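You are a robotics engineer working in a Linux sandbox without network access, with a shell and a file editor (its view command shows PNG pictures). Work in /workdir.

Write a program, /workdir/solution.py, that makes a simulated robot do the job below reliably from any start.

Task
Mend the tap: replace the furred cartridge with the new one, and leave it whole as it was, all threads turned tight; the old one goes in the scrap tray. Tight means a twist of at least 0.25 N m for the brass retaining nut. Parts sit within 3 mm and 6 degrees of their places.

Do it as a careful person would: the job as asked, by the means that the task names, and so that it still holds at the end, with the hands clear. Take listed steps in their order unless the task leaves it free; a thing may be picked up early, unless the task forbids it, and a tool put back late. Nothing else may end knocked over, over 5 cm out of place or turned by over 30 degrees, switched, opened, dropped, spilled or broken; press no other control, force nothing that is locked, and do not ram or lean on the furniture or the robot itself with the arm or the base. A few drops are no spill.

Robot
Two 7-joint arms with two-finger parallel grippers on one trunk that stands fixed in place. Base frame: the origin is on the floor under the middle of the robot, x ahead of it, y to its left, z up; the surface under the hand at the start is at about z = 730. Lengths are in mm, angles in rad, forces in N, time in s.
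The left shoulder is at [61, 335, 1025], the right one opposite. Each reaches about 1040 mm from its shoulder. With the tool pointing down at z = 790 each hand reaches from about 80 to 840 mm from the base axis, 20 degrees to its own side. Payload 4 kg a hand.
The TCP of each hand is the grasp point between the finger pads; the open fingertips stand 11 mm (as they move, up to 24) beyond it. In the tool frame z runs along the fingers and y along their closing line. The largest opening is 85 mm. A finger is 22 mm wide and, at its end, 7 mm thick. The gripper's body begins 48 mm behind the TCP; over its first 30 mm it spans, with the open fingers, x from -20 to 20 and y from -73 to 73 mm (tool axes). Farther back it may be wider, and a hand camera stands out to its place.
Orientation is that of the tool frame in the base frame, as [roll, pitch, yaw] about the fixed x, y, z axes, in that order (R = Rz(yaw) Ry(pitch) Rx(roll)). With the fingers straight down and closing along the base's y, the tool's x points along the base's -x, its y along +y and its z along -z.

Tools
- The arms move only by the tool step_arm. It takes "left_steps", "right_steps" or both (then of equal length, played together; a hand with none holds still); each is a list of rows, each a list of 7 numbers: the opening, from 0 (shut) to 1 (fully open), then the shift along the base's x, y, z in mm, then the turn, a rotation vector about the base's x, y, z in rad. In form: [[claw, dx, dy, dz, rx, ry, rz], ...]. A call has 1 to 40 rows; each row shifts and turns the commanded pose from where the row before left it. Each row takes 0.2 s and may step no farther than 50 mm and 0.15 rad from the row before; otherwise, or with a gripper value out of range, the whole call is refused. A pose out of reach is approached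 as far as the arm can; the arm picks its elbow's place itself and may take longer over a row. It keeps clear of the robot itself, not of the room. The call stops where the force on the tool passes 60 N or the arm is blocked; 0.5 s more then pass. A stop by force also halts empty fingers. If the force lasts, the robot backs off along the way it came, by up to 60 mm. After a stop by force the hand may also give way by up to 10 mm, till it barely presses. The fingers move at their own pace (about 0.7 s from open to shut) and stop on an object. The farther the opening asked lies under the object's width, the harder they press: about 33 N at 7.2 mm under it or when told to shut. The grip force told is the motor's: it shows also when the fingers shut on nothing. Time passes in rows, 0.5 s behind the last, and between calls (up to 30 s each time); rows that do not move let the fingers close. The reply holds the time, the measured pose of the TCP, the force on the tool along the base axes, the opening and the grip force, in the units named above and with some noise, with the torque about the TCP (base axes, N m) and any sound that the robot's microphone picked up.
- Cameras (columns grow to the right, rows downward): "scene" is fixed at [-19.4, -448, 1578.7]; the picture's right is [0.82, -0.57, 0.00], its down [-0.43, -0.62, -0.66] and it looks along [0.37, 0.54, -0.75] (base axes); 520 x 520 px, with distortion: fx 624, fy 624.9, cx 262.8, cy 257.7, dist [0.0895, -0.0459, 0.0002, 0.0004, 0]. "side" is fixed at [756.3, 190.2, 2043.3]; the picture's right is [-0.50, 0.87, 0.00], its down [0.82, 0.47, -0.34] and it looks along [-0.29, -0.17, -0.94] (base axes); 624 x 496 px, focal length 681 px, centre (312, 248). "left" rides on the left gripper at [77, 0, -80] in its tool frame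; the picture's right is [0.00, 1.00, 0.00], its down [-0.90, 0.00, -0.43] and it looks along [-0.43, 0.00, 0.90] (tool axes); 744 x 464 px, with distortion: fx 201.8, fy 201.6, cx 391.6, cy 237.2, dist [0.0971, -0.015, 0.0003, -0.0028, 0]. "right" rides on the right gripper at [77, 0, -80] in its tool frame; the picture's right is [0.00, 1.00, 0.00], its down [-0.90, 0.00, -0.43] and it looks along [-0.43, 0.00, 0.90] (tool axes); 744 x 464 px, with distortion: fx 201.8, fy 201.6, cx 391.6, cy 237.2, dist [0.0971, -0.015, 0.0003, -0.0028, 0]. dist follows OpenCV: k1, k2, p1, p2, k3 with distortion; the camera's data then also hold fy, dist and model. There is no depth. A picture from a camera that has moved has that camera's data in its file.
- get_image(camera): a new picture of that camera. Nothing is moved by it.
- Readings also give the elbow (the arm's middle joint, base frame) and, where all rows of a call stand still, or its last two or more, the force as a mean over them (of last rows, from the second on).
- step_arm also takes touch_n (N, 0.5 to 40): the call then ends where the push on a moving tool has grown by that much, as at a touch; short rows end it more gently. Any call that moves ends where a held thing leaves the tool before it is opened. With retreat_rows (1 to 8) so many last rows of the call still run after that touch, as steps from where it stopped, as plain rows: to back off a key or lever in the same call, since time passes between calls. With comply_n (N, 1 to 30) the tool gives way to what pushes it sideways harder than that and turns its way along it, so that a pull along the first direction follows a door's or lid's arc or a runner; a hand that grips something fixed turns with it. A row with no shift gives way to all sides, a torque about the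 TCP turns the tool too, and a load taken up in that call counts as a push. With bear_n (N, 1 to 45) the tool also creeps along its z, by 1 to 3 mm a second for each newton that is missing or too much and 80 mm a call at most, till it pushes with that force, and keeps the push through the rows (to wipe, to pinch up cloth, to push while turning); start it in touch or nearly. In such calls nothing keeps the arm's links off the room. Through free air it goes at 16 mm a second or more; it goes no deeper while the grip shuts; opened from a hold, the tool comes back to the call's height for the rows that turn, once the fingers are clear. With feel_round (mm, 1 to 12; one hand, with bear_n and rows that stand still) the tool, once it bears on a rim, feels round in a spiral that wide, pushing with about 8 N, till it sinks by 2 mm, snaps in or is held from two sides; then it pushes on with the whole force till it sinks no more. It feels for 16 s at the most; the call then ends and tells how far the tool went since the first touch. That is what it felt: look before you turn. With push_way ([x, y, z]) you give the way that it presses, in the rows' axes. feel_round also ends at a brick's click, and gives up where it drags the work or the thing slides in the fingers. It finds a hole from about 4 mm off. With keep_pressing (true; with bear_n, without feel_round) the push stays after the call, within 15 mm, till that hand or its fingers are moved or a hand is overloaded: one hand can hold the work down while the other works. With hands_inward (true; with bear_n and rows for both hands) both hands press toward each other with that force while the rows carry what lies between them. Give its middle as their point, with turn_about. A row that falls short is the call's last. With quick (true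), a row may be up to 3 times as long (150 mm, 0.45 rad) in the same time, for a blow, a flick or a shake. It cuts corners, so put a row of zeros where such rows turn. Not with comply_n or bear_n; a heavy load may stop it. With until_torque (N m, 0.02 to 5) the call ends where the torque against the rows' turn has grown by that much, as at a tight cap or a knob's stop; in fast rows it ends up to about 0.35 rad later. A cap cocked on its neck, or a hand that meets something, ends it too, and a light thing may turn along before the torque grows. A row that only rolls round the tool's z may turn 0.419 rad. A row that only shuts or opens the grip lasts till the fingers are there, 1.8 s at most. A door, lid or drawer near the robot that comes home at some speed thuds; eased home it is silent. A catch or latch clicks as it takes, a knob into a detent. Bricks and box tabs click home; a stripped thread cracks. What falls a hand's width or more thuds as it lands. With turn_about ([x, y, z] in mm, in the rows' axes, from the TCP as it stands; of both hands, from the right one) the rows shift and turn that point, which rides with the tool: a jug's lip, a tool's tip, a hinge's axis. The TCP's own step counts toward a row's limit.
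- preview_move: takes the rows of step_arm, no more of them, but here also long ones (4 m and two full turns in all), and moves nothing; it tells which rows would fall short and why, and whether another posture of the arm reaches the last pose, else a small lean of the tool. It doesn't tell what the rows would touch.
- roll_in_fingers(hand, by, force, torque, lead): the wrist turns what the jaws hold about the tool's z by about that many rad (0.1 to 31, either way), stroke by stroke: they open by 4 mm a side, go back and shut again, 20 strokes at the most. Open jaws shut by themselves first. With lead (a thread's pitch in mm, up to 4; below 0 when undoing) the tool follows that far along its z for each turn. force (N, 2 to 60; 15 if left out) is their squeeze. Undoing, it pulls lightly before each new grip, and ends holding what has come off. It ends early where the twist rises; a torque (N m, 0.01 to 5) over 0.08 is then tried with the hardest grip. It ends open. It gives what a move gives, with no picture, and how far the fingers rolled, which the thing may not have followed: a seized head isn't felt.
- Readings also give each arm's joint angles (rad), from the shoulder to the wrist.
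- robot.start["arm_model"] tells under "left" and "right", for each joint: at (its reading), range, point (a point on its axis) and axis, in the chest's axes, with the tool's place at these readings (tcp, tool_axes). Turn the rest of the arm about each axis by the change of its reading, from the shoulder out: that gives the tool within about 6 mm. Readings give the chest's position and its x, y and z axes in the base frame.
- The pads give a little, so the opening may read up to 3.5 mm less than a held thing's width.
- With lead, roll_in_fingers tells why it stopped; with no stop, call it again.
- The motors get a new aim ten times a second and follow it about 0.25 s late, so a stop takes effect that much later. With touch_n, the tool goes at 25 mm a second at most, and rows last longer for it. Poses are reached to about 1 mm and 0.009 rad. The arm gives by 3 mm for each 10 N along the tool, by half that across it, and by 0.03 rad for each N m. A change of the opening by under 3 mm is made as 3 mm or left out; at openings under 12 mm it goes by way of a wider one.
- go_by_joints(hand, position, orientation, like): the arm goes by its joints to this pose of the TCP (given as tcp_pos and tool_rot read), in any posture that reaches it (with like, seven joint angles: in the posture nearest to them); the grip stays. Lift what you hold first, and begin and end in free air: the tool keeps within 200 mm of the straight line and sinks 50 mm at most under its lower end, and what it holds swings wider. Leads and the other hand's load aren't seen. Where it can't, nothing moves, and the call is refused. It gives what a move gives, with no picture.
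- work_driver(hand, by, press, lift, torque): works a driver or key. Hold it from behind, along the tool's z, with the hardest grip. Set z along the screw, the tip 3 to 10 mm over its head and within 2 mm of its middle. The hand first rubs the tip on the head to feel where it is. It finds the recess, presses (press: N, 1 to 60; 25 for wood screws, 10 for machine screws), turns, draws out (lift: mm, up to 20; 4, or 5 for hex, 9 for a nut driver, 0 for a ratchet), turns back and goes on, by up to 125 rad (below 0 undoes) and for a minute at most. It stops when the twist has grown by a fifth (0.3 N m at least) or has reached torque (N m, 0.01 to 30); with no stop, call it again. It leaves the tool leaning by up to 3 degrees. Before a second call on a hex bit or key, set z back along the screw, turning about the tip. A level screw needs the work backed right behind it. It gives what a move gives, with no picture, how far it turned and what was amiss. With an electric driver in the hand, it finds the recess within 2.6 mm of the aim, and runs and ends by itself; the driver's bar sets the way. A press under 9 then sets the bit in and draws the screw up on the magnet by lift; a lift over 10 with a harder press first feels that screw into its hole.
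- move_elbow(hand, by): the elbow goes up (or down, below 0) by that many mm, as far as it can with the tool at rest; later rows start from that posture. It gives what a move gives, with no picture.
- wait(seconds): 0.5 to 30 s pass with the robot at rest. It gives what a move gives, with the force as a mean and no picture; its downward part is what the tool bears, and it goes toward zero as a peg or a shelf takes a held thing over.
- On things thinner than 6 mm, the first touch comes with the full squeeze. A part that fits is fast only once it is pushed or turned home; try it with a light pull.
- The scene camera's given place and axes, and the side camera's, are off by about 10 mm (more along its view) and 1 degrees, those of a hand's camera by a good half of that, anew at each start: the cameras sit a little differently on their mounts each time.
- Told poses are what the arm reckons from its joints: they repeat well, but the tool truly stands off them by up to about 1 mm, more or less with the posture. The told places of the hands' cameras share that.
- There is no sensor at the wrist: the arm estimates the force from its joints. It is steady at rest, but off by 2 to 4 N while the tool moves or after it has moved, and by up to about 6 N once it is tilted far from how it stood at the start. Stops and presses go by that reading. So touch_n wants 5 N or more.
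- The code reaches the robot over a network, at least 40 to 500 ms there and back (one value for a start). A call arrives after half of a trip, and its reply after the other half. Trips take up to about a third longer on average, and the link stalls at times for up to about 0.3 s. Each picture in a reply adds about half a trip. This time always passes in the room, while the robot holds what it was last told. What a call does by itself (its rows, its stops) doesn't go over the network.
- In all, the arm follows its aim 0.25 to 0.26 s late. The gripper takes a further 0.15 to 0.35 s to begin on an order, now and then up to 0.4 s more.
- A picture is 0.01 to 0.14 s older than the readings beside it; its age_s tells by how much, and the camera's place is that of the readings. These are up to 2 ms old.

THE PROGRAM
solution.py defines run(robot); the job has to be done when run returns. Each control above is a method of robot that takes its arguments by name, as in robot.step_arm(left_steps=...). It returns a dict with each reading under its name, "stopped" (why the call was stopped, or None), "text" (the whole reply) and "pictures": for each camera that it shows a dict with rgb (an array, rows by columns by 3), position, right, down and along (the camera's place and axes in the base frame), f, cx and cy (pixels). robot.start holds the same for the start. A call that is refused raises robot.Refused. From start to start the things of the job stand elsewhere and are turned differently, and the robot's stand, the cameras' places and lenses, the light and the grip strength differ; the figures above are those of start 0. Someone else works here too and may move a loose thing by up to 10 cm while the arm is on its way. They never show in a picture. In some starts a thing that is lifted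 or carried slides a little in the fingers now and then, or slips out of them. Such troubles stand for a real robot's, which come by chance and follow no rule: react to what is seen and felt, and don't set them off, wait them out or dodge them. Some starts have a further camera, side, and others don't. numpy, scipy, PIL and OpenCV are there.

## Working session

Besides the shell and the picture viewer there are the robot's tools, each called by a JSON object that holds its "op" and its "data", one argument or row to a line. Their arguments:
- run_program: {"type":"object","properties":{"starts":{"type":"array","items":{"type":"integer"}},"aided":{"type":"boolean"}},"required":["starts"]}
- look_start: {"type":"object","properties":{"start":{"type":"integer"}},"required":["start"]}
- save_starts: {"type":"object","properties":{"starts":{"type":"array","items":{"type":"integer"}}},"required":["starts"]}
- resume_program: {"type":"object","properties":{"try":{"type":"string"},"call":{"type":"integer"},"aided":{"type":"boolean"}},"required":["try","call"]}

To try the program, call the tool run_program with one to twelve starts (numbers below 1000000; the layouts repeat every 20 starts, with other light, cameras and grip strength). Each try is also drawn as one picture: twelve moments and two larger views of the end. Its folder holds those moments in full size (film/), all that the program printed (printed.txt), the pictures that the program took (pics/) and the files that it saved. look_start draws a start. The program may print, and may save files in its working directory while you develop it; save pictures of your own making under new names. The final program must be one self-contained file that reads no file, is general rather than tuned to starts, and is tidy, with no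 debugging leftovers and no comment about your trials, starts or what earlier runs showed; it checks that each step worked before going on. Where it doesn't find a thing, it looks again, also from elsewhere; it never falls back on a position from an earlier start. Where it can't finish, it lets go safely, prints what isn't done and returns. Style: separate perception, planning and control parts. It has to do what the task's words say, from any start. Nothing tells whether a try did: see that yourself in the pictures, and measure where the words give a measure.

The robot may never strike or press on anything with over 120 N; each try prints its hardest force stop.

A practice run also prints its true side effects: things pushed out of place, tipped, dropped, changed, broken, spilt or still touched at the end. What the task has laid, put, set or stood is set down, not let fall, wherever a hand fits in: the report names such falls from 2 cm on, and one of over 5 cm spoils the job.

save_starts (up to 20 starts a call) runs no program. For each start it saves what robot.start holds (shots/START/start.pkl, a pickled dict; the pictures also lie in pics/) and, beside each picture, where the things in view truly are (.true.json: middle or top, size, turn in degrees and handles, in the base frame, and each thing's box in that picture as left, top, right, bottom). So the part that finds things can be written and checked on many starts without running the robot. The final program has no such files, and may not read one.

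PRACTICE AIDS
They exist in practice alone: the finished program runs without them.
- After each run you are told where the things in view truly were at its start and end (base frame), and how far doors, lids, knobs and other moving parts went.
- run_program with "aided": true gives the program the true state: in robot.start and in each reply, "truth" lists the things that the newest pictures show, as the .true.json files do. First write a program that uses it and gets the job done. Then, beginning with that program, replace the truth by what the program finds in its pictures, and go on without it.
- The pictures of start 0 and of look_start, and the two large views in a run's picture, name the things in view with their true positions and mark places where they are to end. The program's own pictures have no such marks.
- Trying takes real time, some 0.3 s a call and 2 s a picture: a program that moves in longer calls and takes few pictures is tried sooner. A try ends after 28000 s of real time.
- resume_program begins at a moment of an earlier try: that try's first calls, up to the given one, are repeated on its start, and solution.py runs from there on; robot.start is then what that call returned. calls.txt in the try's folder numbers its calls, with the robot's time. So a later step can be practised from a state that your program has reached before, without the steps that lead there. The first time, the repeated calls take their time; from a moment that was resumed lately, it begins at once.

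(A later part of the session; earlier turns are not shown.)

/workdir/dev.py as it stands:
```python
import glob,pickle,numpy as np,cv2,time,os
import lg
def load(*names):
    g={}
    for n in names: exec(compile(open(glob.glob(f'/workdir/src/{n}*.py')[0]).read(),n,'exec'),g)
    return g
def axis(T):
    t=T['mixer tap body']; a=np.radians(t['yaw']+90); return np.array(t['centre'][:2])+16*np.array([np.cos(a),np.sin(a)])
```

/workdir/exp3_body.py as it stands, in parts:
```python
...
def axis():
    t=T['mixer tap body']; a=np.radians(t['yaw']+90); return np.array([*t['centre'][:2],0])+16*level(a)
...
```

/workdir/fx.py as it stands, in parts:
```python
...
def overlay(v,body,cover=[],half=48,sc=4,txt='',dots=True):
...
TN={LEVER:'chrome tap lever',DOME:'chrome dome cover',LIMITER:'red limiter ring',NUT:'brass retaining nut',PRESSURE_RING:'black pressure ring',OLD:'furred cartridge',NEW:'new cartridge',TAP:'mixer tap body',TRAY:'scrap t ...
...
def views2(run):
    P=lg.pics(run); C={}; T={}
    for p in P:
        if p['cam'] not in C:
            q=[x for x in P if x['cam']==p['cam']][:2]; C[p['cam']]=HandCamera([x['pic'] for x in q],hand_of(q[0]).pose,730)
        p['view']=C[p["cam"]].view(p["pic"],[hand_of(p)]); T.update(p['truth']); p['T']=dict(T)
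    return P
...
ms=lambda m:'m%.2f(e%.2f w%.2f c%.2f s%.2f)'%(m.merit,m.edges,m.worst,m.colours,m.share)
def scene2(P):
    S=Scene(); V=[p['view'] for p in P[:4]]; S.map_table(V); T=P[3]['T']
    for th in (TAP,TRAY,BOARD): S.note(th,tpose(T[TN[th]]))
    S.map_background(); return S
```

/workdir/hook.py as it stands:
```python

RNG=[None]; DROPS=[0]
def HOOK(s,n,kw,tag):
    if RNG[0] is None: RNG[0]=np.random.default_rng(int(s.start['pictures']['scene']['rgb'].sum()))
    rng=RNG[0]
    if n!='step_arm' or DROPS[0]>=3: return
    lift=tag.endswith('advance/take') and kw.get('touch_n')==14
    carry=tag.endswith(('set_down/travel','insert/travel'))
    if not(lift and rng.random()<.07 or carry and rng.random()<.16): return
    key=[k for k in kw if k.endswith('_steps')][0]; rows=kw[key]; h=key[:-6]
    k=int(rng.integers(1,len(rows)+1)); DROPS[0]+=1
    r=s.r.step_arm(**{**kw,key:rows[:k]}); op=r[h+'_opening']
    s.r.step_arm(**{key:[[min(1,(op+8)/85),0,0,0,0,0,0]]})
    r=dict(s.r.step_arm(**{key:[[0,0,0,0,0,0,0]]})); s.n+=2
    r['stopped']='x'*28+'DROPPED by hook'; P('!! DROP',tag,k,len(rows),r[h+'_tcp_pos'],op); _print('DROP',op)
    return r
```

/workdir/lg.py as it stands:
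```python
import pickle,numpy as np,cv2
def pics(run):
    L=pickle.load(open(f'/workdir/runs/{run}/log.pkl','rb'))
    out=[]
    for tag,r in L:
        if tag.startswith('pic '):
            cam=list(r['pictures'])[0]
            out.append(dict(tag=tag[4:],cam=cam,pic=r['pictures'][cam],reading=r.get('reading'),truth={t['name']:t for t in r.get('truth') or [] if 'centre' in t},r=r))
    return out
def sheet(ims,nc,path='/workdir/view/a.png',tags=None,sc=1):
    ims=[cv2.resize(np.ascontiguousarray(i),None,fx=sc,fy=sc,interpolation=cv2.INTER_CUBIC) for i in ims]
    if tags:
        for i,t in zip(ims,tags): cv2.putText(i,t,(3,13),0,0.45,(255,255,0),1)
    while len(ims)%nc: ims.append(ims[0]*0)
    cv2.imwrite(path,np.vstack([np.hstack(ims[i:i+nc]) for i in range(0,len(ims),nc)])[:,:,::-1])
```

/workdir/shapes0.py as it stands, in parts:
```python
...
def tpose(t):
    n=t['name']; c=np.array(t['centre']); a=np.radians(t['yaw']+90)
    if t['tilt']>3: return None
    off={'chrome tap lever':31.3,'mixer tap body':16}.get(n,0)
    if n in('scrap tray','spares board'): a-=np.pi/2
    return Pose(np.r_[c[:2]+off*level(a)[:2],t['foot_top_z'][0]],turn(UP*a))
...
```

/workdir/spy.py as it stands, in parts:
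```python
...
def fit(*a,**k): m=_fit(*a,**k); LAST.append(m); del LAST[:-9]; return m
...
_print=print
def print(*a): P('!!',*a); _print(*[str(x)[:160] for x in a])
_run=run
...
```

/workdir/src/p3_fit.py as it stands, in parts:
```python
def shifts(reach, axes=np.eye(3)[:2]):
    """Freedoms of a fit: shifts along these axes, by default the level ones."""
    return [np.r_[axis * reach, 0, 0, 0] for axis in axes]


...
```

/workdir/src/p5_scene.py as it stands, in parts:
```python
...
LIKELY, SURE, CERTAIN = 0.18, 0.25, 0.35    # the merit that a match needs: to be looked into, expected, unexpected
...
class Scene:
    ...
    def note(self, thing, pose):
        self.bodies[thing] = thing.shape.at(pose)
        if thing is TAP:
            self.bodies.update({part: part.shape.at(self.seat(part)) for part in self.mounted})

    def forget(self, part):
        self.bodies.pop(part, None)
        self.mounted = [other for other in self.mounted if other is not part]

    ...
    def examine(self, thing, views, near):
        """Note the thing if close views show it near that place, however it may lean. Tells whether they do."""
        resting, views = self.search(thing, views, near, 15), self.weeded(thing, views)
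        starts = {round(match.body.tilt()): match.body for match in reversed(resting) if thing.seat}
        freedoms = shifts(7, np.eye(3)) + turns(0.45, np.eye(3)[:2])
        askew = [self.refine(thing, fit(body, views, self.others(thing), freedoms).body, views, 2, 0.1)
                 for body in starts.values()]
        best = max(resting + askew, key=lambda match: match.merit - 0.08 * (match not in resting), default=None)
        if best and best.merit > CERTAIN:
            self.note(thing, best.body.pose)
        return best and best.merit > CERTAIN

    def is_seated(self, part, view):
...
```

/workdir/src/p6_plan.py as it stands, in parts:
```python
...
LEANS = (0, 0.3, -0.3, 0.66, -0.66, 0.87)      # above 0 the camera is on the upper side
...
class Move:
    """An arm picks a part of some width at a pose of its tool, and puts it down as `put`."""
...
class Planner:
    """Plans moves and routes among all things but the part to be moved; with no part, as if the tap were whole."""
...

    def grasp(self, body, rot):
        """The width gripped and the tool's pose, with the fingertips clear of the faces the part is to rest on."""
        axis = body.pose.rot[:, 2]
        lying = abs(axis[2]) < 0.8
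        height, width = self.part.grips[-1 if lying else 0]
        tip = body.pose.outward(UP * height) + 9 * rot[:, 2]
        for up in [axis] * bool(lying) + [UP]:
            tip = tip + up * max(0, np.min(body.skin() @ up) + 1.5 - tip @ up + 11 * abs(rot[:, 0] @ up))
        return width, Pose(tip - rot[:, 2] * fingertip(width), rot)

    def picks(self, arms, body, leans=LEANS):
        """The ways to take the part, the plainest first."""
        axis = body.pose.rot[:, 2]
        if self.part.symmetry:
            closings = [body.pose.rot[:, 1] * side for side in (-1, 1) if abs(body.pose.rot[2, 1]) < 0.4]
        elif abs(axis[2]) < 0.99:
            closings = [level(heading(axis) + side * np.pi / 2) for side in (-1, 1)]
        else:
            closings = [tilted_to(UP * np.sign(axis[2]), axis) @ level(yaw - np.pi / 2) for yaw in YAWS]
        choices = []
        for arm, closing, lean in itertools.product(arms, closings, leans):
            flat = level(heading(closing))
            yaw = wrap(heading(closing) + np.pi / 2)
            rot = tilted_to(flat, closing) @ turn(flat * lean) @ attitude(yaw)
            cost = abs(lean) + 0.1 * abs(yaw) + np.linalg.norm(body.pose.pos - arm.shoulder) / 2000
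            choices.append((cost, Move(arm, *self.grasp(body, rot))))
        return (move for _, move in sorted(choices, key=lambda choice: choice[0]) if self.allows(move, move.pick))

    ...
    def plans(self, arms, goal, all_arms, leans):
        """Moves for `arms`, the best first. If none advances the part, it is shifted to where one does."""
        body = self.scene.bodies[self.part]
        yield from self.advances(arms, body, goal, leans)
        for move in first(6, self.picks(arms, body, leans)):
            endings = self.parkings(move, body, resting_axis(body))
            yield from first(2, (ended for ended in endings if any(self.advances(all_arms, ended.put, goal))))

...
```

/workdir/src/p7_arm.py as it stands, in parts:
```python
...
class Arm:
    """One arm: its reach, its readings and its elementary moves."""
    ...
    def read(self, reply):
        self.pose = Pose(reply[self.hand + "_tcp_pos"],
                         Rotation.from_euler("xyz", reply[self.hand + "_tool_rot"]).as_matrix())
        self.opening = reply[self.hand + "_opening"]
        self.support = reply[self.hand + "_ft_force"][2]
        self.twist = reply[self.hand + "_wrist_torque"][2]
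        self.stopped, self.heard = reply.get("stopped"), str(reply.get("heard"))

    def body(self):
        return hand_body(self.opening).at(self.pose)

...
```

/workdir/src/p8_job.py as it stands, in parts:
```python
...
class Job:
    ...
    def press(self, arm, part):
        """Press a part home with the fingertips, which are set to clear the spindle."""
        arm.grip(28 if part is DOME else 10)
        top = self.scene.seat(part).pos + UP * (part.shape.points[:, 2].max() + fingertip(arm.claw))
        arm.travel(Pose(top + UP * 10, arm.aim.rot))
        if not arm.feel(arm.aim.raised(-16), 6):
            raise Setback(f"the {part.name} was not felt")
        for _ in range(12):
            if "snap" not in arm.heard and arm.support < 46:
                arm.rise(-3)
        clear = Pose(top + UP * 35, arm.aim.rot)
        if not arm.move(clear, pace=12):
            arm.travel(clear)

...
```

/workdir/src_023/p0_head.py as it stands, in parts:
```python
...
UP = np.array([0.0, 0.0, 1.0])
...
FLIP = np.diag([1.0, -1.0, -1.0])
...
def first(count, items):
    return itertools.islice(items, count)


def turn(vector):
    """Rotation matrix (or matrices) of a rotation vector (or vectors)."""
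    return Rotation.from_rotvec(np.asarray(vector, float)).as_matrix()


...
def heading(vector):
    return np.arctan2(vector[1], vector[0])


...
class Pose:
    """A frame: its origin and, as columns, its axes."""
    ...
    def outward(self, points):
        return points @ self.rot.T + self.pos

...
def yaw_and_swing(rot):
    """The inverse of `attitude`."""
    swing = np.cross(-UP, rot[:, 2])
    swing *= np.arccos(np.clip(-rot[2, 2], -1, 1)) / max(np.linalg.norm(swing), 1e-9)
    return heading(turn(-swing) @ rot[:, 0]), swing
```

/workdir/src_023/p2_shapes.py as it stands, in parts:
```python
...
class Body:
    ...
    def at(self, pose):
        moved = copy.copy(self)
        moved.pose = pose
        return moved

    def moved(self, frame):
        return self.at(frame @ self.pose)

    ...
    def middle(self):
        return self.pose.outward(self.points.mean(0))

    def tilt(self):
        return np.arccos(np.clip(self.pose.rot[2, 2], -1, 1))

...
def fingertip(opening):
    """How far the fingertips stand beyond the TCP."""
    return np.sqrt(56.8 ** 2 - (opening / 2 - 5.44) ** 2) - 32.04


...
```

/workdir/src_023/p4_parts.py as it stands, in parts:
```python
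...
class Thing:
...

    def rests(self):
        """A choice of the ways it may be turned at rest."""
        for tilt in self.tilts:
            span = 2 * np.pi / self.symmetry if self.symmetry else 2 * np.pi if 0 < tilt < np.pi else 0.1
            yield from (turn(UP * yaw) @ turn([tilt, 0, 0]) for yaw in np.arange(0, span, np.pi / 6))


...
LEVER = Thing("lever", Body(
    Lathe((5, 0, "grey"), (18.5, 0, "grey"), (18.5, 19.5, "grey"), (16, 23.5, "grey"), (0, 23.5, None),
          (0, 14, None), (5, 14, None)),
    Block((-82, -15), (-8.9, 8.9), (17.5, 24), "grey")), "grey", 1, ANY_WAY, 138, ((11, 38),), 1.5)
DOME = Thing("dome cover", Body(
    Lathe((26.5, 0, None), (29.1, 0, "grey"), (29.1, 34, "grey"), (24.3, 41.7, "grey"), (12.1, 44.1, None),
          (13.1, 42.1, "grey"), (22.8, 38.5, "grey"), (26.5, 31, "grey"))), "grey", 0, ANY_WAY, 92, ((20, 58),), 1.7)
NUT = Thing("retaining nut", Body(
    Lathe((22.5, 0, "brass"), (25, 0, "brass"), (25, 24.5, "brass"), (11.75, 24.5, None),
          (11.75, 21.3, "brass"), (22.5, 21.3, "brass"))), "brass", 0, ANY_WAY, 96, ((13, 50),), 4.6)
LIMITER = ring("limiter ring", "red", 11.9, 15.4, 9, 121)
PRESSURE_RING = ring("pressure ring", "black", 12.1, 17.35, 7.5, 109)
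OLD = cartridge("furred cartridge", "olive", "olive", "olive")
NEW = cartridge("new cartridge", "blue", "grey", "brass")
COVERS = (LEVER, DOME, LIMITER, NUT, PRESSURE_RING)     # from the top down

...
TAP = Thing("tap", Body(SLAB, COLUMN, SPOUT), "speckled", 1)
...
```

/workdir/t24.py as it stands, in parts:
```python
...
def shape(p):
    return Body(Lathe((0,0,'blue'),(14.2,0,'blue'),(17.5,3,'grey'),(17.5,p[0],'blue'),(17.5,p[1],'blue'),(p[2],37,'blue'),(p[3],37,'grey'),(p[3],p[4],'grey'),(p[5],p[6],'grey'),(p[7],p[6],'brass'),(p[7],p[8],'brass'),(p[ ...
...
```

```bash
cd /workdir && cat > t32.py <<'P'
from fx import *
P=views2('024_start111'); S=scene2(P); ims=[]
for i in (29,30):
    T=P[i]['T']; b=PRESSURE_RING.shape.at(tpose(T[TN[PRESSURE_RING]])); o=OLD.shape.at(tpose(T[TN[OLD]])); v=P[i]['view']
    ims+=[overlay(v,b,[o],36,6,dots=False),overlay(v,b,[o],36,6),overlay(v,b.moved(Pose([1,1,4])),[o],36,6)]
    print([ms(fit(b.moved(Pose(UP*z)),[v],[o],shifts(1.5)))[:5] for z in range(-3,7)])
print(T[TN[PRESSURE_RING]],S.bodies[TAP].pose.pos,b.pose.pos,o.pose.pos)
lg.sheet(ims,3)
P
python t32.py
```

```text
['m0.24', 'm0.30', 'm0.42', 'm0.41', 'm0.40', 'm0.39', 'm0.39', 'm0.38', 'm0.37', 'm0.36']
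['m0.42', 'm0.44', 'm0.44', 'm0.44', 'm0.41', 'm0.41', 'm0.40', 'm0.40', 'm0.39', 'm0.37']
{'name': 'black pressure ring', 'centre': [480.0, -21.0, 843.0], 'size': [35.0, 33.0, 8.0], 'yaw': -91.0, 'tilt': 0, 'foot_top_z': [839.0, 847.0]} [481. -20. 730.] [480. -21. 839.] [480. -20. 802.]
```

View /workdir/view/a.png

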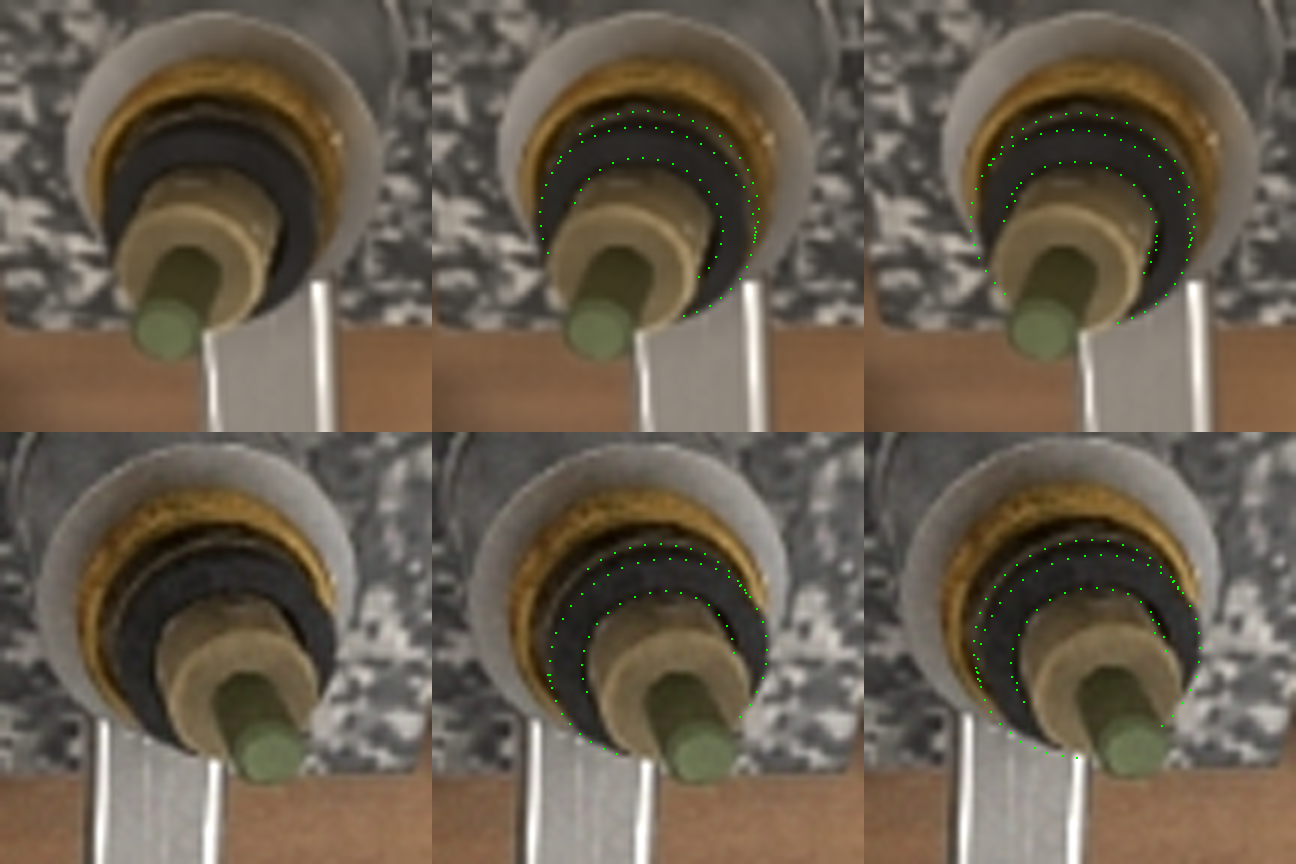

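```bash
cd /workdir && python - <<'P'
def sub(f,a,b,n=1):
    s=open(f).read(); assert s.count(a)==n,(f,a,s.count(a)); open(f,'w').write(s.replace(a,b))
f='src/p5_scene.py'
sub(f,'''            self.note(thing, best.body.pose)
        return best and best.merit > CERTAIN
''','''            self.note(thing, self.settled(thing, best.body.pose) if thing.seat else best.body.pose)
        return best and best.merit > CERTAIN

    def settled(self, part, pose):
        """A part that seems to be about at its seat can only be upright on the tap's axis, and at most proud."""
        seat = self.seat(part)
        if np.linalg.norm(pose.pos - seat.pos) > 8 or pose.rot[2, 2] < 0.97:
            return pose
        height = np.clip(pose.pos[2] - seat.pos[2], 0, part.proud)
        return Pose(seat.pos + UP * height, turn(UP * heading(pose.rot[:, 0])))
''')
f='src/p6_plan.py'
sub(f,'''    def grasp(self, body, rot):
        """The width gripped and the tool's pose, with the fingertips clear of the faces the part is to rest on."""''','''    def grasp(self, body, rot, aside):
        """The width gripped and the tool's pose, with the fingertips clear of the faces the part is to rest on."""''')
sub(f,'''        tip = body.pose.outward(UP * height) + 9 * rot[:, 2]''','''        tip = body.pose.outward(UP * height) + rot @ [aside, 0, 9]''')
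sub(f,'''        for arm, closing, lean in itertools.product(arms, closings, leans):''','''        for arm, closing, lean, aside in itertools.product(arms, closings, leans, (0, 8, -8)):''')
sub(f,'''            cost = abs(lean) + 0.1 * abs(yaw) + np.linalg.norm(body.pose.pos - arm.shoulder) / 2000
            choices.append((cost, Move(arm, *self.grasp(body, rot))))''','''            cost = abs(aside) + abs(lean) + 0.1 * abs(yaw) + np.linalg.norm(body.pose.pos - arm.shoulder) / 2000
            choices.append((cost, Move(arm, *self.grasp(body, rot, aside))))''')
P
cat > t33.py <<'P'
from fx import *
P=views2('024_start110'); S=scene2(P); T=P[40]['T']
for x in (LEVER,DOME,LIMITER,NUT): S.forget(x); S.note(x,tpose(T[TN[x]]))
S.note(NEW,tpose(T[TN[NEW]])); S.forget(PRESSURE_RING)
class R: start=pickle.load(open('runs/024_start110/log.pkl','rb'))[0][1]
A=[Arm(R,'right'),Arm(R,'left')]
for i in (37,40,47,64):
    print(S.examine(PRESSURE_RING,[P[i-1]['view'],P[i]['view']],np.array(T[TN[PRESSURE_RING]]['centre'])),np.degrees(S.bodies[PRESSURE_RING].tilt()),S.bodies[PRESSURE_RING].middle())
    pl=Planner(S,PRESSURE_RING); t=time.time()
    for m in first(2,pl.plans(A,None,A,LEANS)): print(m.arm.hand,m.pick.pos.round(),np.round(np.r_[yaw_and_swing(m.pick.rot)],2),m.put.pose.pos.round(),np.degrees(m.put.tilt()),m.final,time.time()-t)
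P
python t33.py
```

```text
True 21.855517004066606 [535.25520833  59.47135417 738.890625  ]
True 58.37817181679595 [536.9609375   62.34375    744.67281178]
left [537.  77. 765.] [ 1.56 -0.3   0.    0.  ] [555. 117. 730.] 1.4787793334710982e-06 False 0.12818264961242676
left [537.  77. 765.] [ 1.56 -0.3   0.    0.  ] [588. 117. 730.] 1.4787793334710982e-06 False 0.12875151634216309
True 57.79439732805932 [537.5234375   61.96875    744.34468678]
left [538.  76. 764.] [ 1.55 -0.3   0.01  0.  ] [555. 117. 730.] 8.537736462515939e-07 False 0.13032817840576172
left [538.  76. 764.] [ 1.55 -0.3   0.01  0.  ] [588. 117. 730.] 8.537736462515939e-07 False 0.13089466094970703
True 121.87225046090995 [537.7421875   62.0546875  745.43843678]
```

```bash
cd /workdir && python - <<'P'
def sub(f,a,b,n=1):
    s=open(f).read(); assert s.count(a)==n,(f,a,s.count(a)); open(f,'w').write(s.replace(a,b))
f='src/p5_scene.py'
sub(f,'''        """A part that seems to be about at its seat can only be upright on the tap's axis, and at most proud."""
        seat = self.seat(part)
''','''        """The pose as it has to be: a ring has no underside, and a part about at its seat sits on the tap's axis."""
        seat = self.seat(part)
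        if part in RINGS and pose.rot[2, 2] < 0:
            pose = pose @ Pose(UP * part.height(), FLIP)
''')
f='src/p4_parts.py'
sub(f,'''    def rests(self):''','''    def height(self):
        return self.shape.points[:, 2].max()

    def rests(self):''')
sub(f,'''COVERS = (''','''RINGS = (LIMITER, PRESSURE_RING)
COVERS = (''')
sub('src/p8_job.py','(part.shape.points[:, 2].max() + fingertip(arm.claw))','(part.height() + fingertip(arm.claw))')
sub('hook.py','DROPS[0]>=3: return','DROPS[0]>=7: return')
sub('hook.py','lift and rng.random()<.07 or carry and rng.random()<.16','lift and rng.random()<.1 or carry and rng.random()<.36')
sub('hook.py',"; _print('DROP',op)","")
sub('spy.py',"def print(*a): P('!!',*a); _print(*[str(x)[:160] for x in a])","def print(*a): P('!!',*a); 'Trying' in a[0] or _print(*[str(x)[:100] for x in a])")
P
python t33.py | tail -3; ./mk.sh spy.py hook.py
```

```text
True 58.127749539090054 [537.7421875   62.0546875  745.43843678]
left [538.  76. 765.] [ 1.56 -0.3   0.    0.  ] [555. 117. 730.] 1.4787793334710982e-06 False 0.17533016204833984
left [538.  76. 765.] [ 1.56 -0.3   0.    0.  ] [588. 117. 730.] 1.4787793334710982e-06 False 0.17604517936706543
```

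{"op": "run_program", "data": {
  "starts": [116,117,118,119,120,121,122,123],
  "aided": true
}}

```text
start 116: the program ran to its end; ended at 1014 s after 224 calls; force stops 0; side effects: mt lever is still touched; picture: runs/025_start116/film.png
truly, at the start (base frame, mm): new cartridge middle [309.0, 185.0, 747.0], turned 67.0 degrees; chrome dome cover middle [431.0, -70.0, 845.0], turned -90.0 degrees; chrome tap lever middle [400.0, -70.0, 881.0], turned -90.0 degrees; scrap tray top [390.0, -321.0, 734.0], turned -110.0 degrees; scrap tray middle [390.0, -321.0, 744.0], turned -110.0 degrees; mixer tap body middle [415.0, -70.0, 783.0], turned -90.0 degrees; mixer tap leaflet middle [696.0, -198.0, 863.0], turned -79.0 degrees; spares board middle [422.0, 165.0, 734.0], turned -111.0 degrees
truly, at the end (base frame, mm): new cartridge middle [309.0, 185.0, 747.0], turned 67.0 degrees; red limiter ring middle [431.0, -70.0, 855.0], turned -90.0 degrees; chrome dome cover middle [431.0, -70.0, 845.0], turned -90.0 degrees; chrome tap lever middle [139.0, -7.0, 751.0], turned 98.0 degrees; furred cartridge middle [431.0, -70.0, 841.0], turned -90.0 degrees; scrap tray top [390.0, -321.0, 734.0], turned -110.0 degrees; scrap tray middle [390.0, -321.0, 744.0], turned -110.0 degrees; mixer tap leaflet middle [696.0, -198.0, 863.0], turned -79.0 degrees; spares board middle [422.0, 165.0, 734.0], turned -111.0 degrees; mixer tap body middle [415.0, -70.0, 783.0], turned -90.0 degrees
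Stopped: the lever is not to be found. Not done: take off the lever, take off the dome cover, take o

start 117: the program ran to its end; ended at 1222 s after 635 calls; force stops 0; side effects: none; picture: runs/025_start117/film.png
truly, at the start (base frame, mm): new cartridge middle [560.0, 363.0, 777.0], turned 6.0 degrees; chrome dome cover middle [581.0, 80.0, 845.0], turned -90.0 degrees; chrome tap lever middle [550.0, 80.0, 881.0], turned -90.0 degrees; scrap tray top [485.0, -227.0, 734.0], turned -114.0 degrees; scrap tray middle [485.0, -227.0, 744.0], turned -114.0 degrees; mixer tap body middle [565.0, 80.0, 783.0], turned -90.0 degrees; spares board middle [592.0, 386.0, 734.0], turned -67.0 degrees
truly, at the end (base frame, mm): new cartridge middle [582.0, 81.0, 841.0], turned 11.0 degrees; red limiter ring middle [581.0, 81.0, 855.0], turned -89.0 degrees; chrome dome cover middle [581.0, 80.0, 845.0], turned -91.0 degrees; chrome tap lever middle [550.0, 80.0, 881.0], turned -90.0 degrees; furred cartridge middle [485.0, -227.0, 773.0], turned -91.0 degrees; scrap tray top [485.0, -227.0, 734.0], turned -114.0 degrees; scrap tray middle [485.0, -227.0, 744.0], turned -114.0 degrees; spares board middle [592.0, 386.0, 734.0], turned -67.0 degrees; mixer tap body middle [565.0, 80.0, 783.0], turned -89.0 degrees
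The tap is mended.

start 118: the program ran to its end; ended at 1131 s after 589 calls; force stops 0; side effects: none; picture: runs/025_start118/film.png
truly, at the start (base frame, mm): new cartridge middle [628.0, 307.0, 769.0], turned -9.0 degrees; chrome dome cover middle [581.0, -20.0, 845.0], turned -90.0 degrees; chrome tap lever middle [550.0, -20.0, 881.0], turned -90.0 degrees; scrap tray top [490.0, -342.0, 734.0], turned -83.0 degrees; spares board middle [478.0, 224.0, 734.0], turned -76.0 degrees; mixer tap body middle [565.0, -20.0, 783.0], turned -90.0 degrees; scrap tray middle [490.0, -342.0, 744.0], turned -83.0 degrees; mixer tap leaflet middle [875.0, 100.0, 863.0], turned -107.0 degrees
truly, at the end (base frame, mm): new cartridge middle [581.0, -20.0, 841.0], turned -10.0 degrees; red limiter ring middle [581.0, -20.0, 855.0], turned -45.0 degrees; brass retaining nut middle [581.0, -20.0, 838.0], turned 25.0 degrees; chrome dome cover middle [581.0, -20.0, 845.0], turned -29.0 degrees; chrome tap lever middle [549.0, -19.0, 881.0], turned -91.0 degrees; furred cartridge middle [491.0, -342.0, 773.0], turned -90.0 degrees; scrap tray top [490.0, -342.0, 734.0], turned -83.0 degrees; scrap tray middle [490.0, -342.0, 744.0], turned -83.0 degrees; spares board middle [478.0, 224.0, 734.0], turned -76.0 degrees
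The tap is mended.

start 119: the program ran to its end; ended at 545 s after 203 calls; force stops 0; side effects: mt nut on the floor; picture: runs/025_start119/film.png
truly, at the start (base frame, mm): new cartridge middle [455.0, 315.0, 777.0], turned -128.0 degrees; chrome dome cover middle [481.0, -20.0, 845.0], turned -90.0 degrees; chrome tap lever middle [450.0, -20.0, 881.0], turned -90.0 degrees; scrap tray top [464.0, -338.0, 734.0], turned -87.0 degrees; scrap tray middle [464.0, -338.0, 744.0], turned -87.0 degrees; mixer tap body middle [465.0, -20.0, 783.0], turned -90.0 degrees; mixer tap leaflet middle [737.0, -1.0, 863.0], turned -94.0 degrees; spares board middle [486.0, 294.0, 734.0], turned -109.0 degrees
truly, at the end (base frame, mm): new cartridge middle [455.0, 315.0, 777.0], turned -128.0 degrees; black pressure ring middle [480.0, -19.0, 843.0], turned -86.0 degrees; red limiter ring middle [342.0, -87.0, 734.0], turned -90.0 degrees; chrome dome cover middle [495.0, 147.0, 752.0], turned -90.0 degrees; chrome tap lever middle [466.0, -157.0, 743.0], turned -88.0 degrees; furred cartridge middle [480.0, -20.0, 841.0], turned -88.0 degrees; scrap tray top [464.0, -338.0, 734.0], turned -87.0 degrees; scrap tray middle [464.0, -338.0, 744.0], turned -87.0 degrees; spares board middle [486.0, 294.0, 734.0], turned -109.0 degrees
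Stopped: the retaining nut is not to be found. Not done: take off the retaining nut, take off the pr

start 120: the program ran to its end; ended at 775 s after 159 calls; force stops 0; side effects: none; picture: runs/025_start120/film.png
truly, at the start (base frame, mm): new cartridge middle [309.0, 232.0, 747.0], turned 56.0 degrees; chrome dome cover middle [431.0, -20.0, 845.0], turned -90.0 degrees; chrome tap lever middle [400.0, -20.0, 881.0], turned -90.0 degrees; scrap tray top [407.0, -274.0, 734.0], turned -119.0 degrees; scrap tray middle [407.0, -274.0, 744.0], turned -119.0 degrees; spares board middle [427.0, 207.0, 734.0], turned -126.0 degrees; mixer tap body middle [415.0, -20.0, 783.0], turned -90.0 degrees; mixer tap leaflet middle [694.0, 91.0, 863.0], turned -95.0 degrees
truly, at the end (base frame, mm): new cartridge middle [309.0, 232.0, 747.0], turned 56.0 degrees; red limiter ring middle [431.0, -20.0, 855.0], turned -90.0 degrees; chrome dome cover middle [431.0, -20.0, 845.0], turned -90.0 degrees; chrome tap lever middle [311.0, 54.0, 743.0], turned -38.0 degrees; furred cartridge middle [431.0, -20.0, 841.0], turned -90.0 degrees; scrap tray top [407.0, -274.0, 734.0], turned -119.0 degrees; scrap tray middle [407.0, -274.0, 744.0], turned -119.0 degrees; spares board middle [427.0, 207.0, 734.0], turned -126.0 degrees; mixer tap leaflet middle [694.0, 91.0, 863.0], turned -95.0 degrees
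Stopped: the lever could not be brought to its place. Not done: take off the lever, take off the dom

start 121: the program ran to its end; ended at 853 s after 502 calls; force stops 0; side effects: none; picture: runs/025_start121/film.png
truly, at the start (base frame, mm): new cartridge middle [552.0, 160.0, 769.0], turned -35.0 degrees; chrome dome cover middle [581.0, -70.0, 845.0], turned -90.0 degrees; chrome tap lever middle [550.0, -70.0, 881.0], turned -90.0 degrees; scrap tray top [530.0, -333.0, 734.0], turned -127.0 degrees; scrap tray middle [530.0, -333.0, 744.0], turned -127.0 degrees; mixer tap body middle [565.0, -70.0, 783.0], turned -90.0 degrees; spares board middle [592.0, 263.0, 734.0], turned -128.0 degrees
truly, at the end (base frame, mm): new cartridge middle [581.0, -71.0, 841.0], turned -35.0 degrees; chrome dome cover middle [580.0, -71.0, 845.0], turned -170.0 degrees; chrome tap lever middle [549.0, -71.0, 881.0], turned -90.0 degrees; furred cartridge middle [534.0, -332.0, 773.0], turned -90.0 degrees; scrap tray top [529.0, -335.0, 734.0], turned -127.0 degrees; scrap tray middle [529.0, -335.0, 744.0], turned -127.0 degrees; spares board middle [592.0, 263.0, 734.0], turned -128.0 degrees; mixer tap body middle [565.0, -71.0, 783.0], turned -91.0 degrees
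The tap is mended.

start 122: the program ran to its end; ended at 1121 s after 513 calls; force stops 0; side effects: none; picture: runs/025_start122/film.png
truly, at the start (base frame, mm): new cartridge middle [367.0, 184.0, 769.0], turned 95.0 degrees; chrome dome cover middle [531.0, -70.0, 845.0], turned -90.0 degrees; chrome tap lever middle [500.0, -70.0, 881.0], turned -90.0 degrees; scrap tray top [505.0, -385.0, 734.0], turned -85.0 degrees; spares board middle [499.0, 164.0, 734.0], turned -71.0 degrees; mixer tap body middle [515.0, -70.0, 783.0], turned -90.0 degrees; scrap tray middle [505.0, -385.0, 744.0], turned -85.0 degrees
truly, at the end (base frame, mm): new cartridge middle [531.0, -70.0, 841.0], turned 95.0 degrees; black pressure ring middle [531.0, -69.0, 843.0], turned 83.0 degrees; red limiter ring middle [567.0, 69.0, 734.0], turned -88.0 degrees; brass retaining nut middle [490.0, -181.0, 751.0], turned -56.0 degrees; chrome dome cover middle [379.0, 18.0, 752.0], turned -88.0 degrees; chrome tap lever middle [506.0, -207.0, 739.0], turned -90.0 degrees; furred cartridge middle [506.0, -384.0, 773.0], turned -90.0 degrees; scrap tray top [505.0, -385.0, 734.0], turned -85.0 degrees; scrap tray middle [505.0, -385.0, 744.0], turned -85.0 degrees; spares board middle [499.0, 164.0, 734.0], turned -71.0 degrees; mixer tap body middle [515.0, -70.0, 783.0], turned -89.0 degrees
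Stopped: the retaining nut could not be brought to its place. Not done: fit the retaining nut, fit t

start 123: the program ran to its end; ended at 787 s after 157 calls; force stops 0; side effects: none; picture: runs/025_start123/film.png
truly, at the start (base frame, mm): new cartridge middle [485.0, 341.0, 747.0], turned -38.0 degrees; chrome dome cover middle [581.0, -20.0, 845.0], turned -90.0 degrees; chrome tap lever middle [550.0, -20.0, 881.0], turned -90.0 degrees; scrap tray top [484.0, -320.0, 734.0], turned -116.0 degrees; spares board middle [435.0, 235.0, 734.0], turned -128.0 degrees; mixer tap body middle [565.0, -20.0, 783.0], turned -90.0 degrees; scrap tray middle [484.0, -320.0, 744.0], turned -116.0 degrees
truly, at the end (base frame, mm): new cartridge middle [485.0, 341.0, 747.0], turned -38.0 degrees; red limiter ring middle [581.0, -20.0, 855.0], turned -90.0 degrees; chrome dome cover middle [581.0, -20.0, 845.0], turned -90.0 degrees; chrome tap lever middle [670.0, -120.0, 741.0], turned -101.0 degrees; furred cartridge middle [581.0, -20.0, 841.0], turned -90.0 degrees; scrap tray top [484.0, -320.0, 734.0], turned -116.0 degrees; scrap tray middle [484.0, -320.0, 744.0], turned -116.0 degrees; spares board middle [435.0, 235.0, 734.0], turned -128.0 degrees
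Stopped: the lever could not be brought to its place. Not done: take off the lever, take off the dom
```

```bash
cd /workdir; for s in 116 119 120 123; do echo == $s; grep -h '^\* examine\|!!\|^\* plan\|^\* gripped\|^\* held' runs/025_start$s/out.txt | sed -n '/DROP/,$p' | cut -c1-135 | uniq | head -$([ $s = 116 ] && echo 40 || echo 8); done
```

```text
== 116
!! DROP advance/set_down/travel 8 14 [354.2, -1.4, 856.9] 38.0
!! Trying again: the right hand did not arrive (xxxxxxxxxxxxxxxxxxxxxxxxxxxxDROPPED by hook)
* examine lever True m0.38(e0.46 w0.29 c0.77 s1.00) err [-1.1  0.5  1. ] tilt 180/178
* plan lever left [337.  62. 757.] [ 0.53 -0.33  0.57] -> [274.  -6. 812.] 90 False 0.9s
* plan lever left [337.  61. 757.] [ 0.54 -0.34  0.57] -> [274.  -6. 812.] 90 False 0.9s
* gripped lever True m0.45(e0.45 w0.38 c0.47 s1.00) err [ 2.5 -0.5  1. ] tilt 180/178 moved [2.5 0.6 0. ]
* held lever m0.34(e0.38 w0.31 c0.36 s1.00) -> m0.34(e0.38 w0.31 c0.36 s1.00) moved [ 0.   0.  -0.4] 0.0deg err [ 0.2 -2.6  2. ] tilt 9
!! Trying again: the lever is not where it was
* examine lever False m0.10(e0.31 w0.22 c0.92 s0.21) 
* examine lever True m0.09(e0.12 w0.07 c0.71 s1.00) err [105.6 675.8  -2.6] tilt 90/177
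!! Trying again: there is no way to move the lever
* examine lever False m0.28(e0.28 w0.28 c0.86 s0.63) 
* examine lever False m0.01(e0.05 w0.01 c0.75 s1.00) 
* examine lever False m0.19(e0.19 w0.24 c0.80 s0.80) 
* examine lever False m0.04(e0.08 w0.03 c0.34 s1.00) 
* examine lever False m0.14(e0.15 w0.20 c0.93 s0.58) 
* examine lever False m0.03(e0.03 w0.02 c0.56 s1.00) 
* examine lever False m0.07(e0.36 w0.21 c0.83 s0.16) 
* examine lever None m0.00(e0.00 w0.00 c0.00 s0.00) 
* examine lever False m0.20(e0.22 w0.25 c0.92 s0.54) 
* examine lever False m0.19(e0.20 w0.14 c0.81 s0.98) 
* examine lever False m0.21(e0.21 w0.25 c0.55 s1.00) 
* examine lever False m0.18(e0.21 w0.31 c0.90 s0.51) 
* examine lever False m0.05(e0.06 w0.06 c0.39 s1.00) 
* examine lever False m0.00(e0.32 w0.00 c0.37 s1.00) 
* examine lever False m0.24(e0.24 w0.24 c0.84 s1.00) 
* examine lever False m0.16(e0.16 w0.16 c0.94 s0.99) 
* examine lever False m0.10(e0.14 w0.08 c0.94 s0.95) 
* examine lever False m0.10(e0.10 w0.11 c0.70 s1.00) 
* examine lever False m0.19(e0.21 w0.14 c0.94 s0.97) 
* examine lever False m0.24(e0.24 w0.25 c0.47 s1.00) 
!! Stopped: the lever is not to be found. Not done: take off the lever, take off the dome cover, take off the limiter ring, take off th
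== 119
!! DROP advance/set_down/travel 6 24 [447.6, -4.0, 925.1] 49.2
!! Trying again: the right hand did not arrive (xxxxxxxxxxxxxxxxxxxxxxxxxxxxDROPPED by hook)
* examine retaining nut False m0.13(e0.25 w0.15 c0.27 s0.74) 
* examine retaining nut False m0.13(e0.25 w0.14 c0.33 s0.50) 
* examine retaining nut False m0.16(e0.16 w0.12 c0.44 s1.00) 
* examine retaining nut False m0.23(e0.36 w0.35 c0.30 s0.52) 
* examine retaining nut False m0.09(e0.11 w0.07 c0.42 s0.69) 
* examine retaining nut False m0.13(e0.13 w0.11 c0.45 s1.00) 
== 120
!! DROP advance/set_down/travel 3 14 [409.4, -5.3, 926.9] 38.1
!! Trying again: the right hand did not arrive (xxxxxxxxxxxxxxxxxxxxxxxxxxxxDROPPED by hook)
* examine lever True m0.37(e0.37 w0.51 c0.62 s0.78) err [ 0.9 -0.6 -1. ] tilt 0/0
!! Trying again: there is no way to move the lever
* examine lever True m0.38(e0.38 w0.52 c0.50 s0.70) err [ 1.2 -0.6 -1. ] tilt 0/0
!! Trying again: there is no way to move the lever
* examine lever True m0.37(e0.37 w0.52 c0.61 s0.76) err [ 0.9 -0.7 -1. ] tilt 0/0
!! Trying again: there is no way to move the lever
== 123
!! DROP advance/set_down/travel 8 13 [579.2, -124.7, 869.5] 38.0
!! Trying again: the right hand did not arrive (xxxxxxxxxxxxxxxxxxxxxxxxxxxxDROPPED by hook)
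* examine lever True m0.69(e0.69 w0.61 c0.84 s1.00) err [-1.5 -0.4  1. ] tilt 180/178
!! Trying again: there is no way to move the lever
* examine lever True m0.85(e0.85 w0.84 c0.82 s1.00) err [-1.4 -0.4  1. ] tilt 180/178
!! Trying again: there is no way to move the lever
* examine lever True m0.84(e0.84 w0.83 c0.82 s1.00) err [-1.3 -0.6  1. ] tilt 180/178
!! Trying again: there is no way to move the lever
```

```bash
cd /workdir && for s in 117 118 121 122; do echo == $s; grep -h '^\* examine.*True\|!!' runs/025_start$s/out.txt | grep -v 'hook' | sed 's/(e0.*) err/ /' | cut -c1-110 | uniq | head -26; done
```

```text
== 117
!! DROP advance/set_down/travel 2 17 [580.1, 79.8, 925.0] 49.6
* examine retaining nut True m0.02  [-0.7 -0.2 -1.1] tilt 0/0
!! DROP advance/mount/insert/travel 18 18 [546.9, 79.1, 920.7] 22.0
* examine new cartridge True m0.62  [-0.6  0.3 -0.9] tilt 90/90
!! DROP advance/mount/insert/travel 6 13 [470.8, 114.4, 856.9] 49.1
* examine retaining nut True m0.64  [-0.9 -0.   0.2] tilt 180/180
!! DROP advance/take 2 4 [453.0, 221.0, 762.6] 50.0
* examine retaining nut True m0.62  [-0.3 -0.2  0.2] tilt 180/180
!! DROP advance/set_down/travel 20 23 [412.9, -72.3, 797.5] 50.0
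* examine retaining nut True m0.78  [-0.7 -0.7  0.2] tilt 0/0
!! DROP advance/take 1 4 [566.7, 244.6, 763.9] 58.0
* examine dome cover True m0.76  [-1.1 -0.5  0. ] tilt 0/0
!! DROP advance/take 1 4 [590.2, -57.3, 758.6] 37.9
* examine lever True m0.67  [-0.8 -0.5 -1. ] tilt 0/0
!! The tap is mended.
== 118
!! DROP advance/set_down/travel 6 14 [623.2, -79.4, 911.4] 58.0
* examine dome cover True m0.42  [-1.7  1.1 -2.5] tilt 0/0
!! DROP advance/take 4 4 [623.8, -76.7, 794.1] 57.7
* examine dome cover True m0.44  [-2.   0.2 -2.5] tilt 0/0
!! DROP advance/set_down/travel 4 12 [571.1, 14.1, 924.6] 31.6
* examine limiter ring True m0.47  [-1.7  0.5 -2. ] tilt 0/0
!! DROP advance/take 1 4 [563.6, 39.3, 778.9] 31.3
* examine limiter ring True m0.45  [-1.7 -0.1 -2. ] tilt 0/0
!! DROP advance/set_down/travel 15 20 [563.1, 99.7, 796.5] 31.3
* examine limiter ring True m0.56  [ 0.2 -0.3  0.5] tilt 0/0
!! DROP advance/set_down/travel 8 28 [617.6, -74.6, 890.0] 49.3
* examine retaining nut True m0.76  [-1.7  1.  -2.2] tilt 0/0
!! DROP advance/set_down/travel 6 14 [537.8, 38.3, 904.9] 34.8
* examine pressure ring True m0.27  [-0.8 -0.8 -1.8] tilt 0/0
!! The tap is mended.
== 121
!! DROP advance/set_down/travel 3 15 [581.4, -88.3, 928.3] 58.0
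* examine dome cover True m0.52  [-1.3 -1.3  0. ] tilt 0/0
!! DROP advance/take 4 4 [553.2, 159.0, 810.5] 21.6
* examine new cartridge True m0.49  [ 0.3 -1.6  0.5] tilt 0/0
!! DROP advance/take 2 4 [444.8, -137.4, 763.5] 31.6
* examine limiter ring True m0.45  [ 0.7 -0.4  0.5] tilt 0/0
!! The tap is mended.
== 122
!! DROP advance/set_down/travel 11 13 [534.2, -207.6, 788.8] 38.1
* examine lever True m0.73  [ 0.1  0.3 -1. ] tilt 0/0
!! DROP advance/take 6 15 [525.1, -70.3, 893.4] 58.0
* examine dome cover True m0.12  [ 0.3  0.9 -0.6] tilt 0/0
!! DROP advance/set_down/travel 16 20 [624.6, -200.5, 956.5] 34.7
* examine pressure ring True m0.58  [ 0.   0.3 -0.2] tilt 0/0
!! DROP advance/mount/insert/travel 13 22 [579.6, -154.9, 841.4] 34.7
* examine pressure ring True m0.43  [ 0.6 -0.1 -0.2] tilt 0/180
!! DROP advance/mount/insert/travel 8 13 [451.2, -94.7, 867.1] 50.1
* examine retaining nut True m0.63  [ 26.7   4.6 -14.8] tilt 180/0
!! Trying again: the retaining nut is not between the fingers as it should be
* examine retaining nut True m0.64  [-0.  -0.3  0.2] tilt 180/180
!! DROP advance/set_down/travel 14 21 [503.4, -207.7, 810.3] 49.3
* examine retaining nut True m0.58  [-0.4  0.2 -2.3] tilt 155/156
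!! Trying again: there is no way to move the retaining nut
* examine retaining nut True m0.58  [-0.4 -0.3 -1.4] tilt 154/156
!! Trying again: there is no way to move the retaining nut
* examine retaining nut True m0.59  [-0.8  0.4 -2.3] tilt 154/156
!! Trying again: there is no way to move the retaining nut
* examine retaining nut True m0.43  [-0.8  0.1 -1.9] tilt 155/156
!! Trying again: there is no way to move the retaining nut
* examine retaining nut True m0.58  [-0.8 -0.3 -2.5] tilt 155/156
!! Trying again: there is no way to move the retaining nut
* examine retaining nut True m0.58  [-0.5  0.  -1.5] tilt 155/156
!! Trying again: there is no way to move the retaining nut
* examine retaining nut True m0.58  [-0.7 -0.  -2.5] tilt 155/156
```

```bash
cd /workdir && cat > t34.py <<'P'
import lg,sys,re
ims=[];tags=[]
for run,k in (('025_start120',0),('025_start122',-1),('025_start123',0),('025_start116',0),('025_start116',1),('025_start119',-9)):
    last=None; idx=[]
    for l in open(f'runs/{run}/out.txt'):
        if l.startswith('  #') and ' pic' in l: last=int(l.split('pic')[1].split()[0])
        if re.match(r'\* examine.*True',l): idx.append(last)
    P=lg.pics(run)
    i=idx[k] if idx else [j for j,p in enumerate(P) if 'find' in p['tag']][0]
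    ims.append(P[i]['pic']['rgb'][:,60:684].copy()); tags.append(f'{run} {i}'); del P
lg.sheet(ims,2,tags=tags)
P
python t34.py
```

```text
(no output)
```

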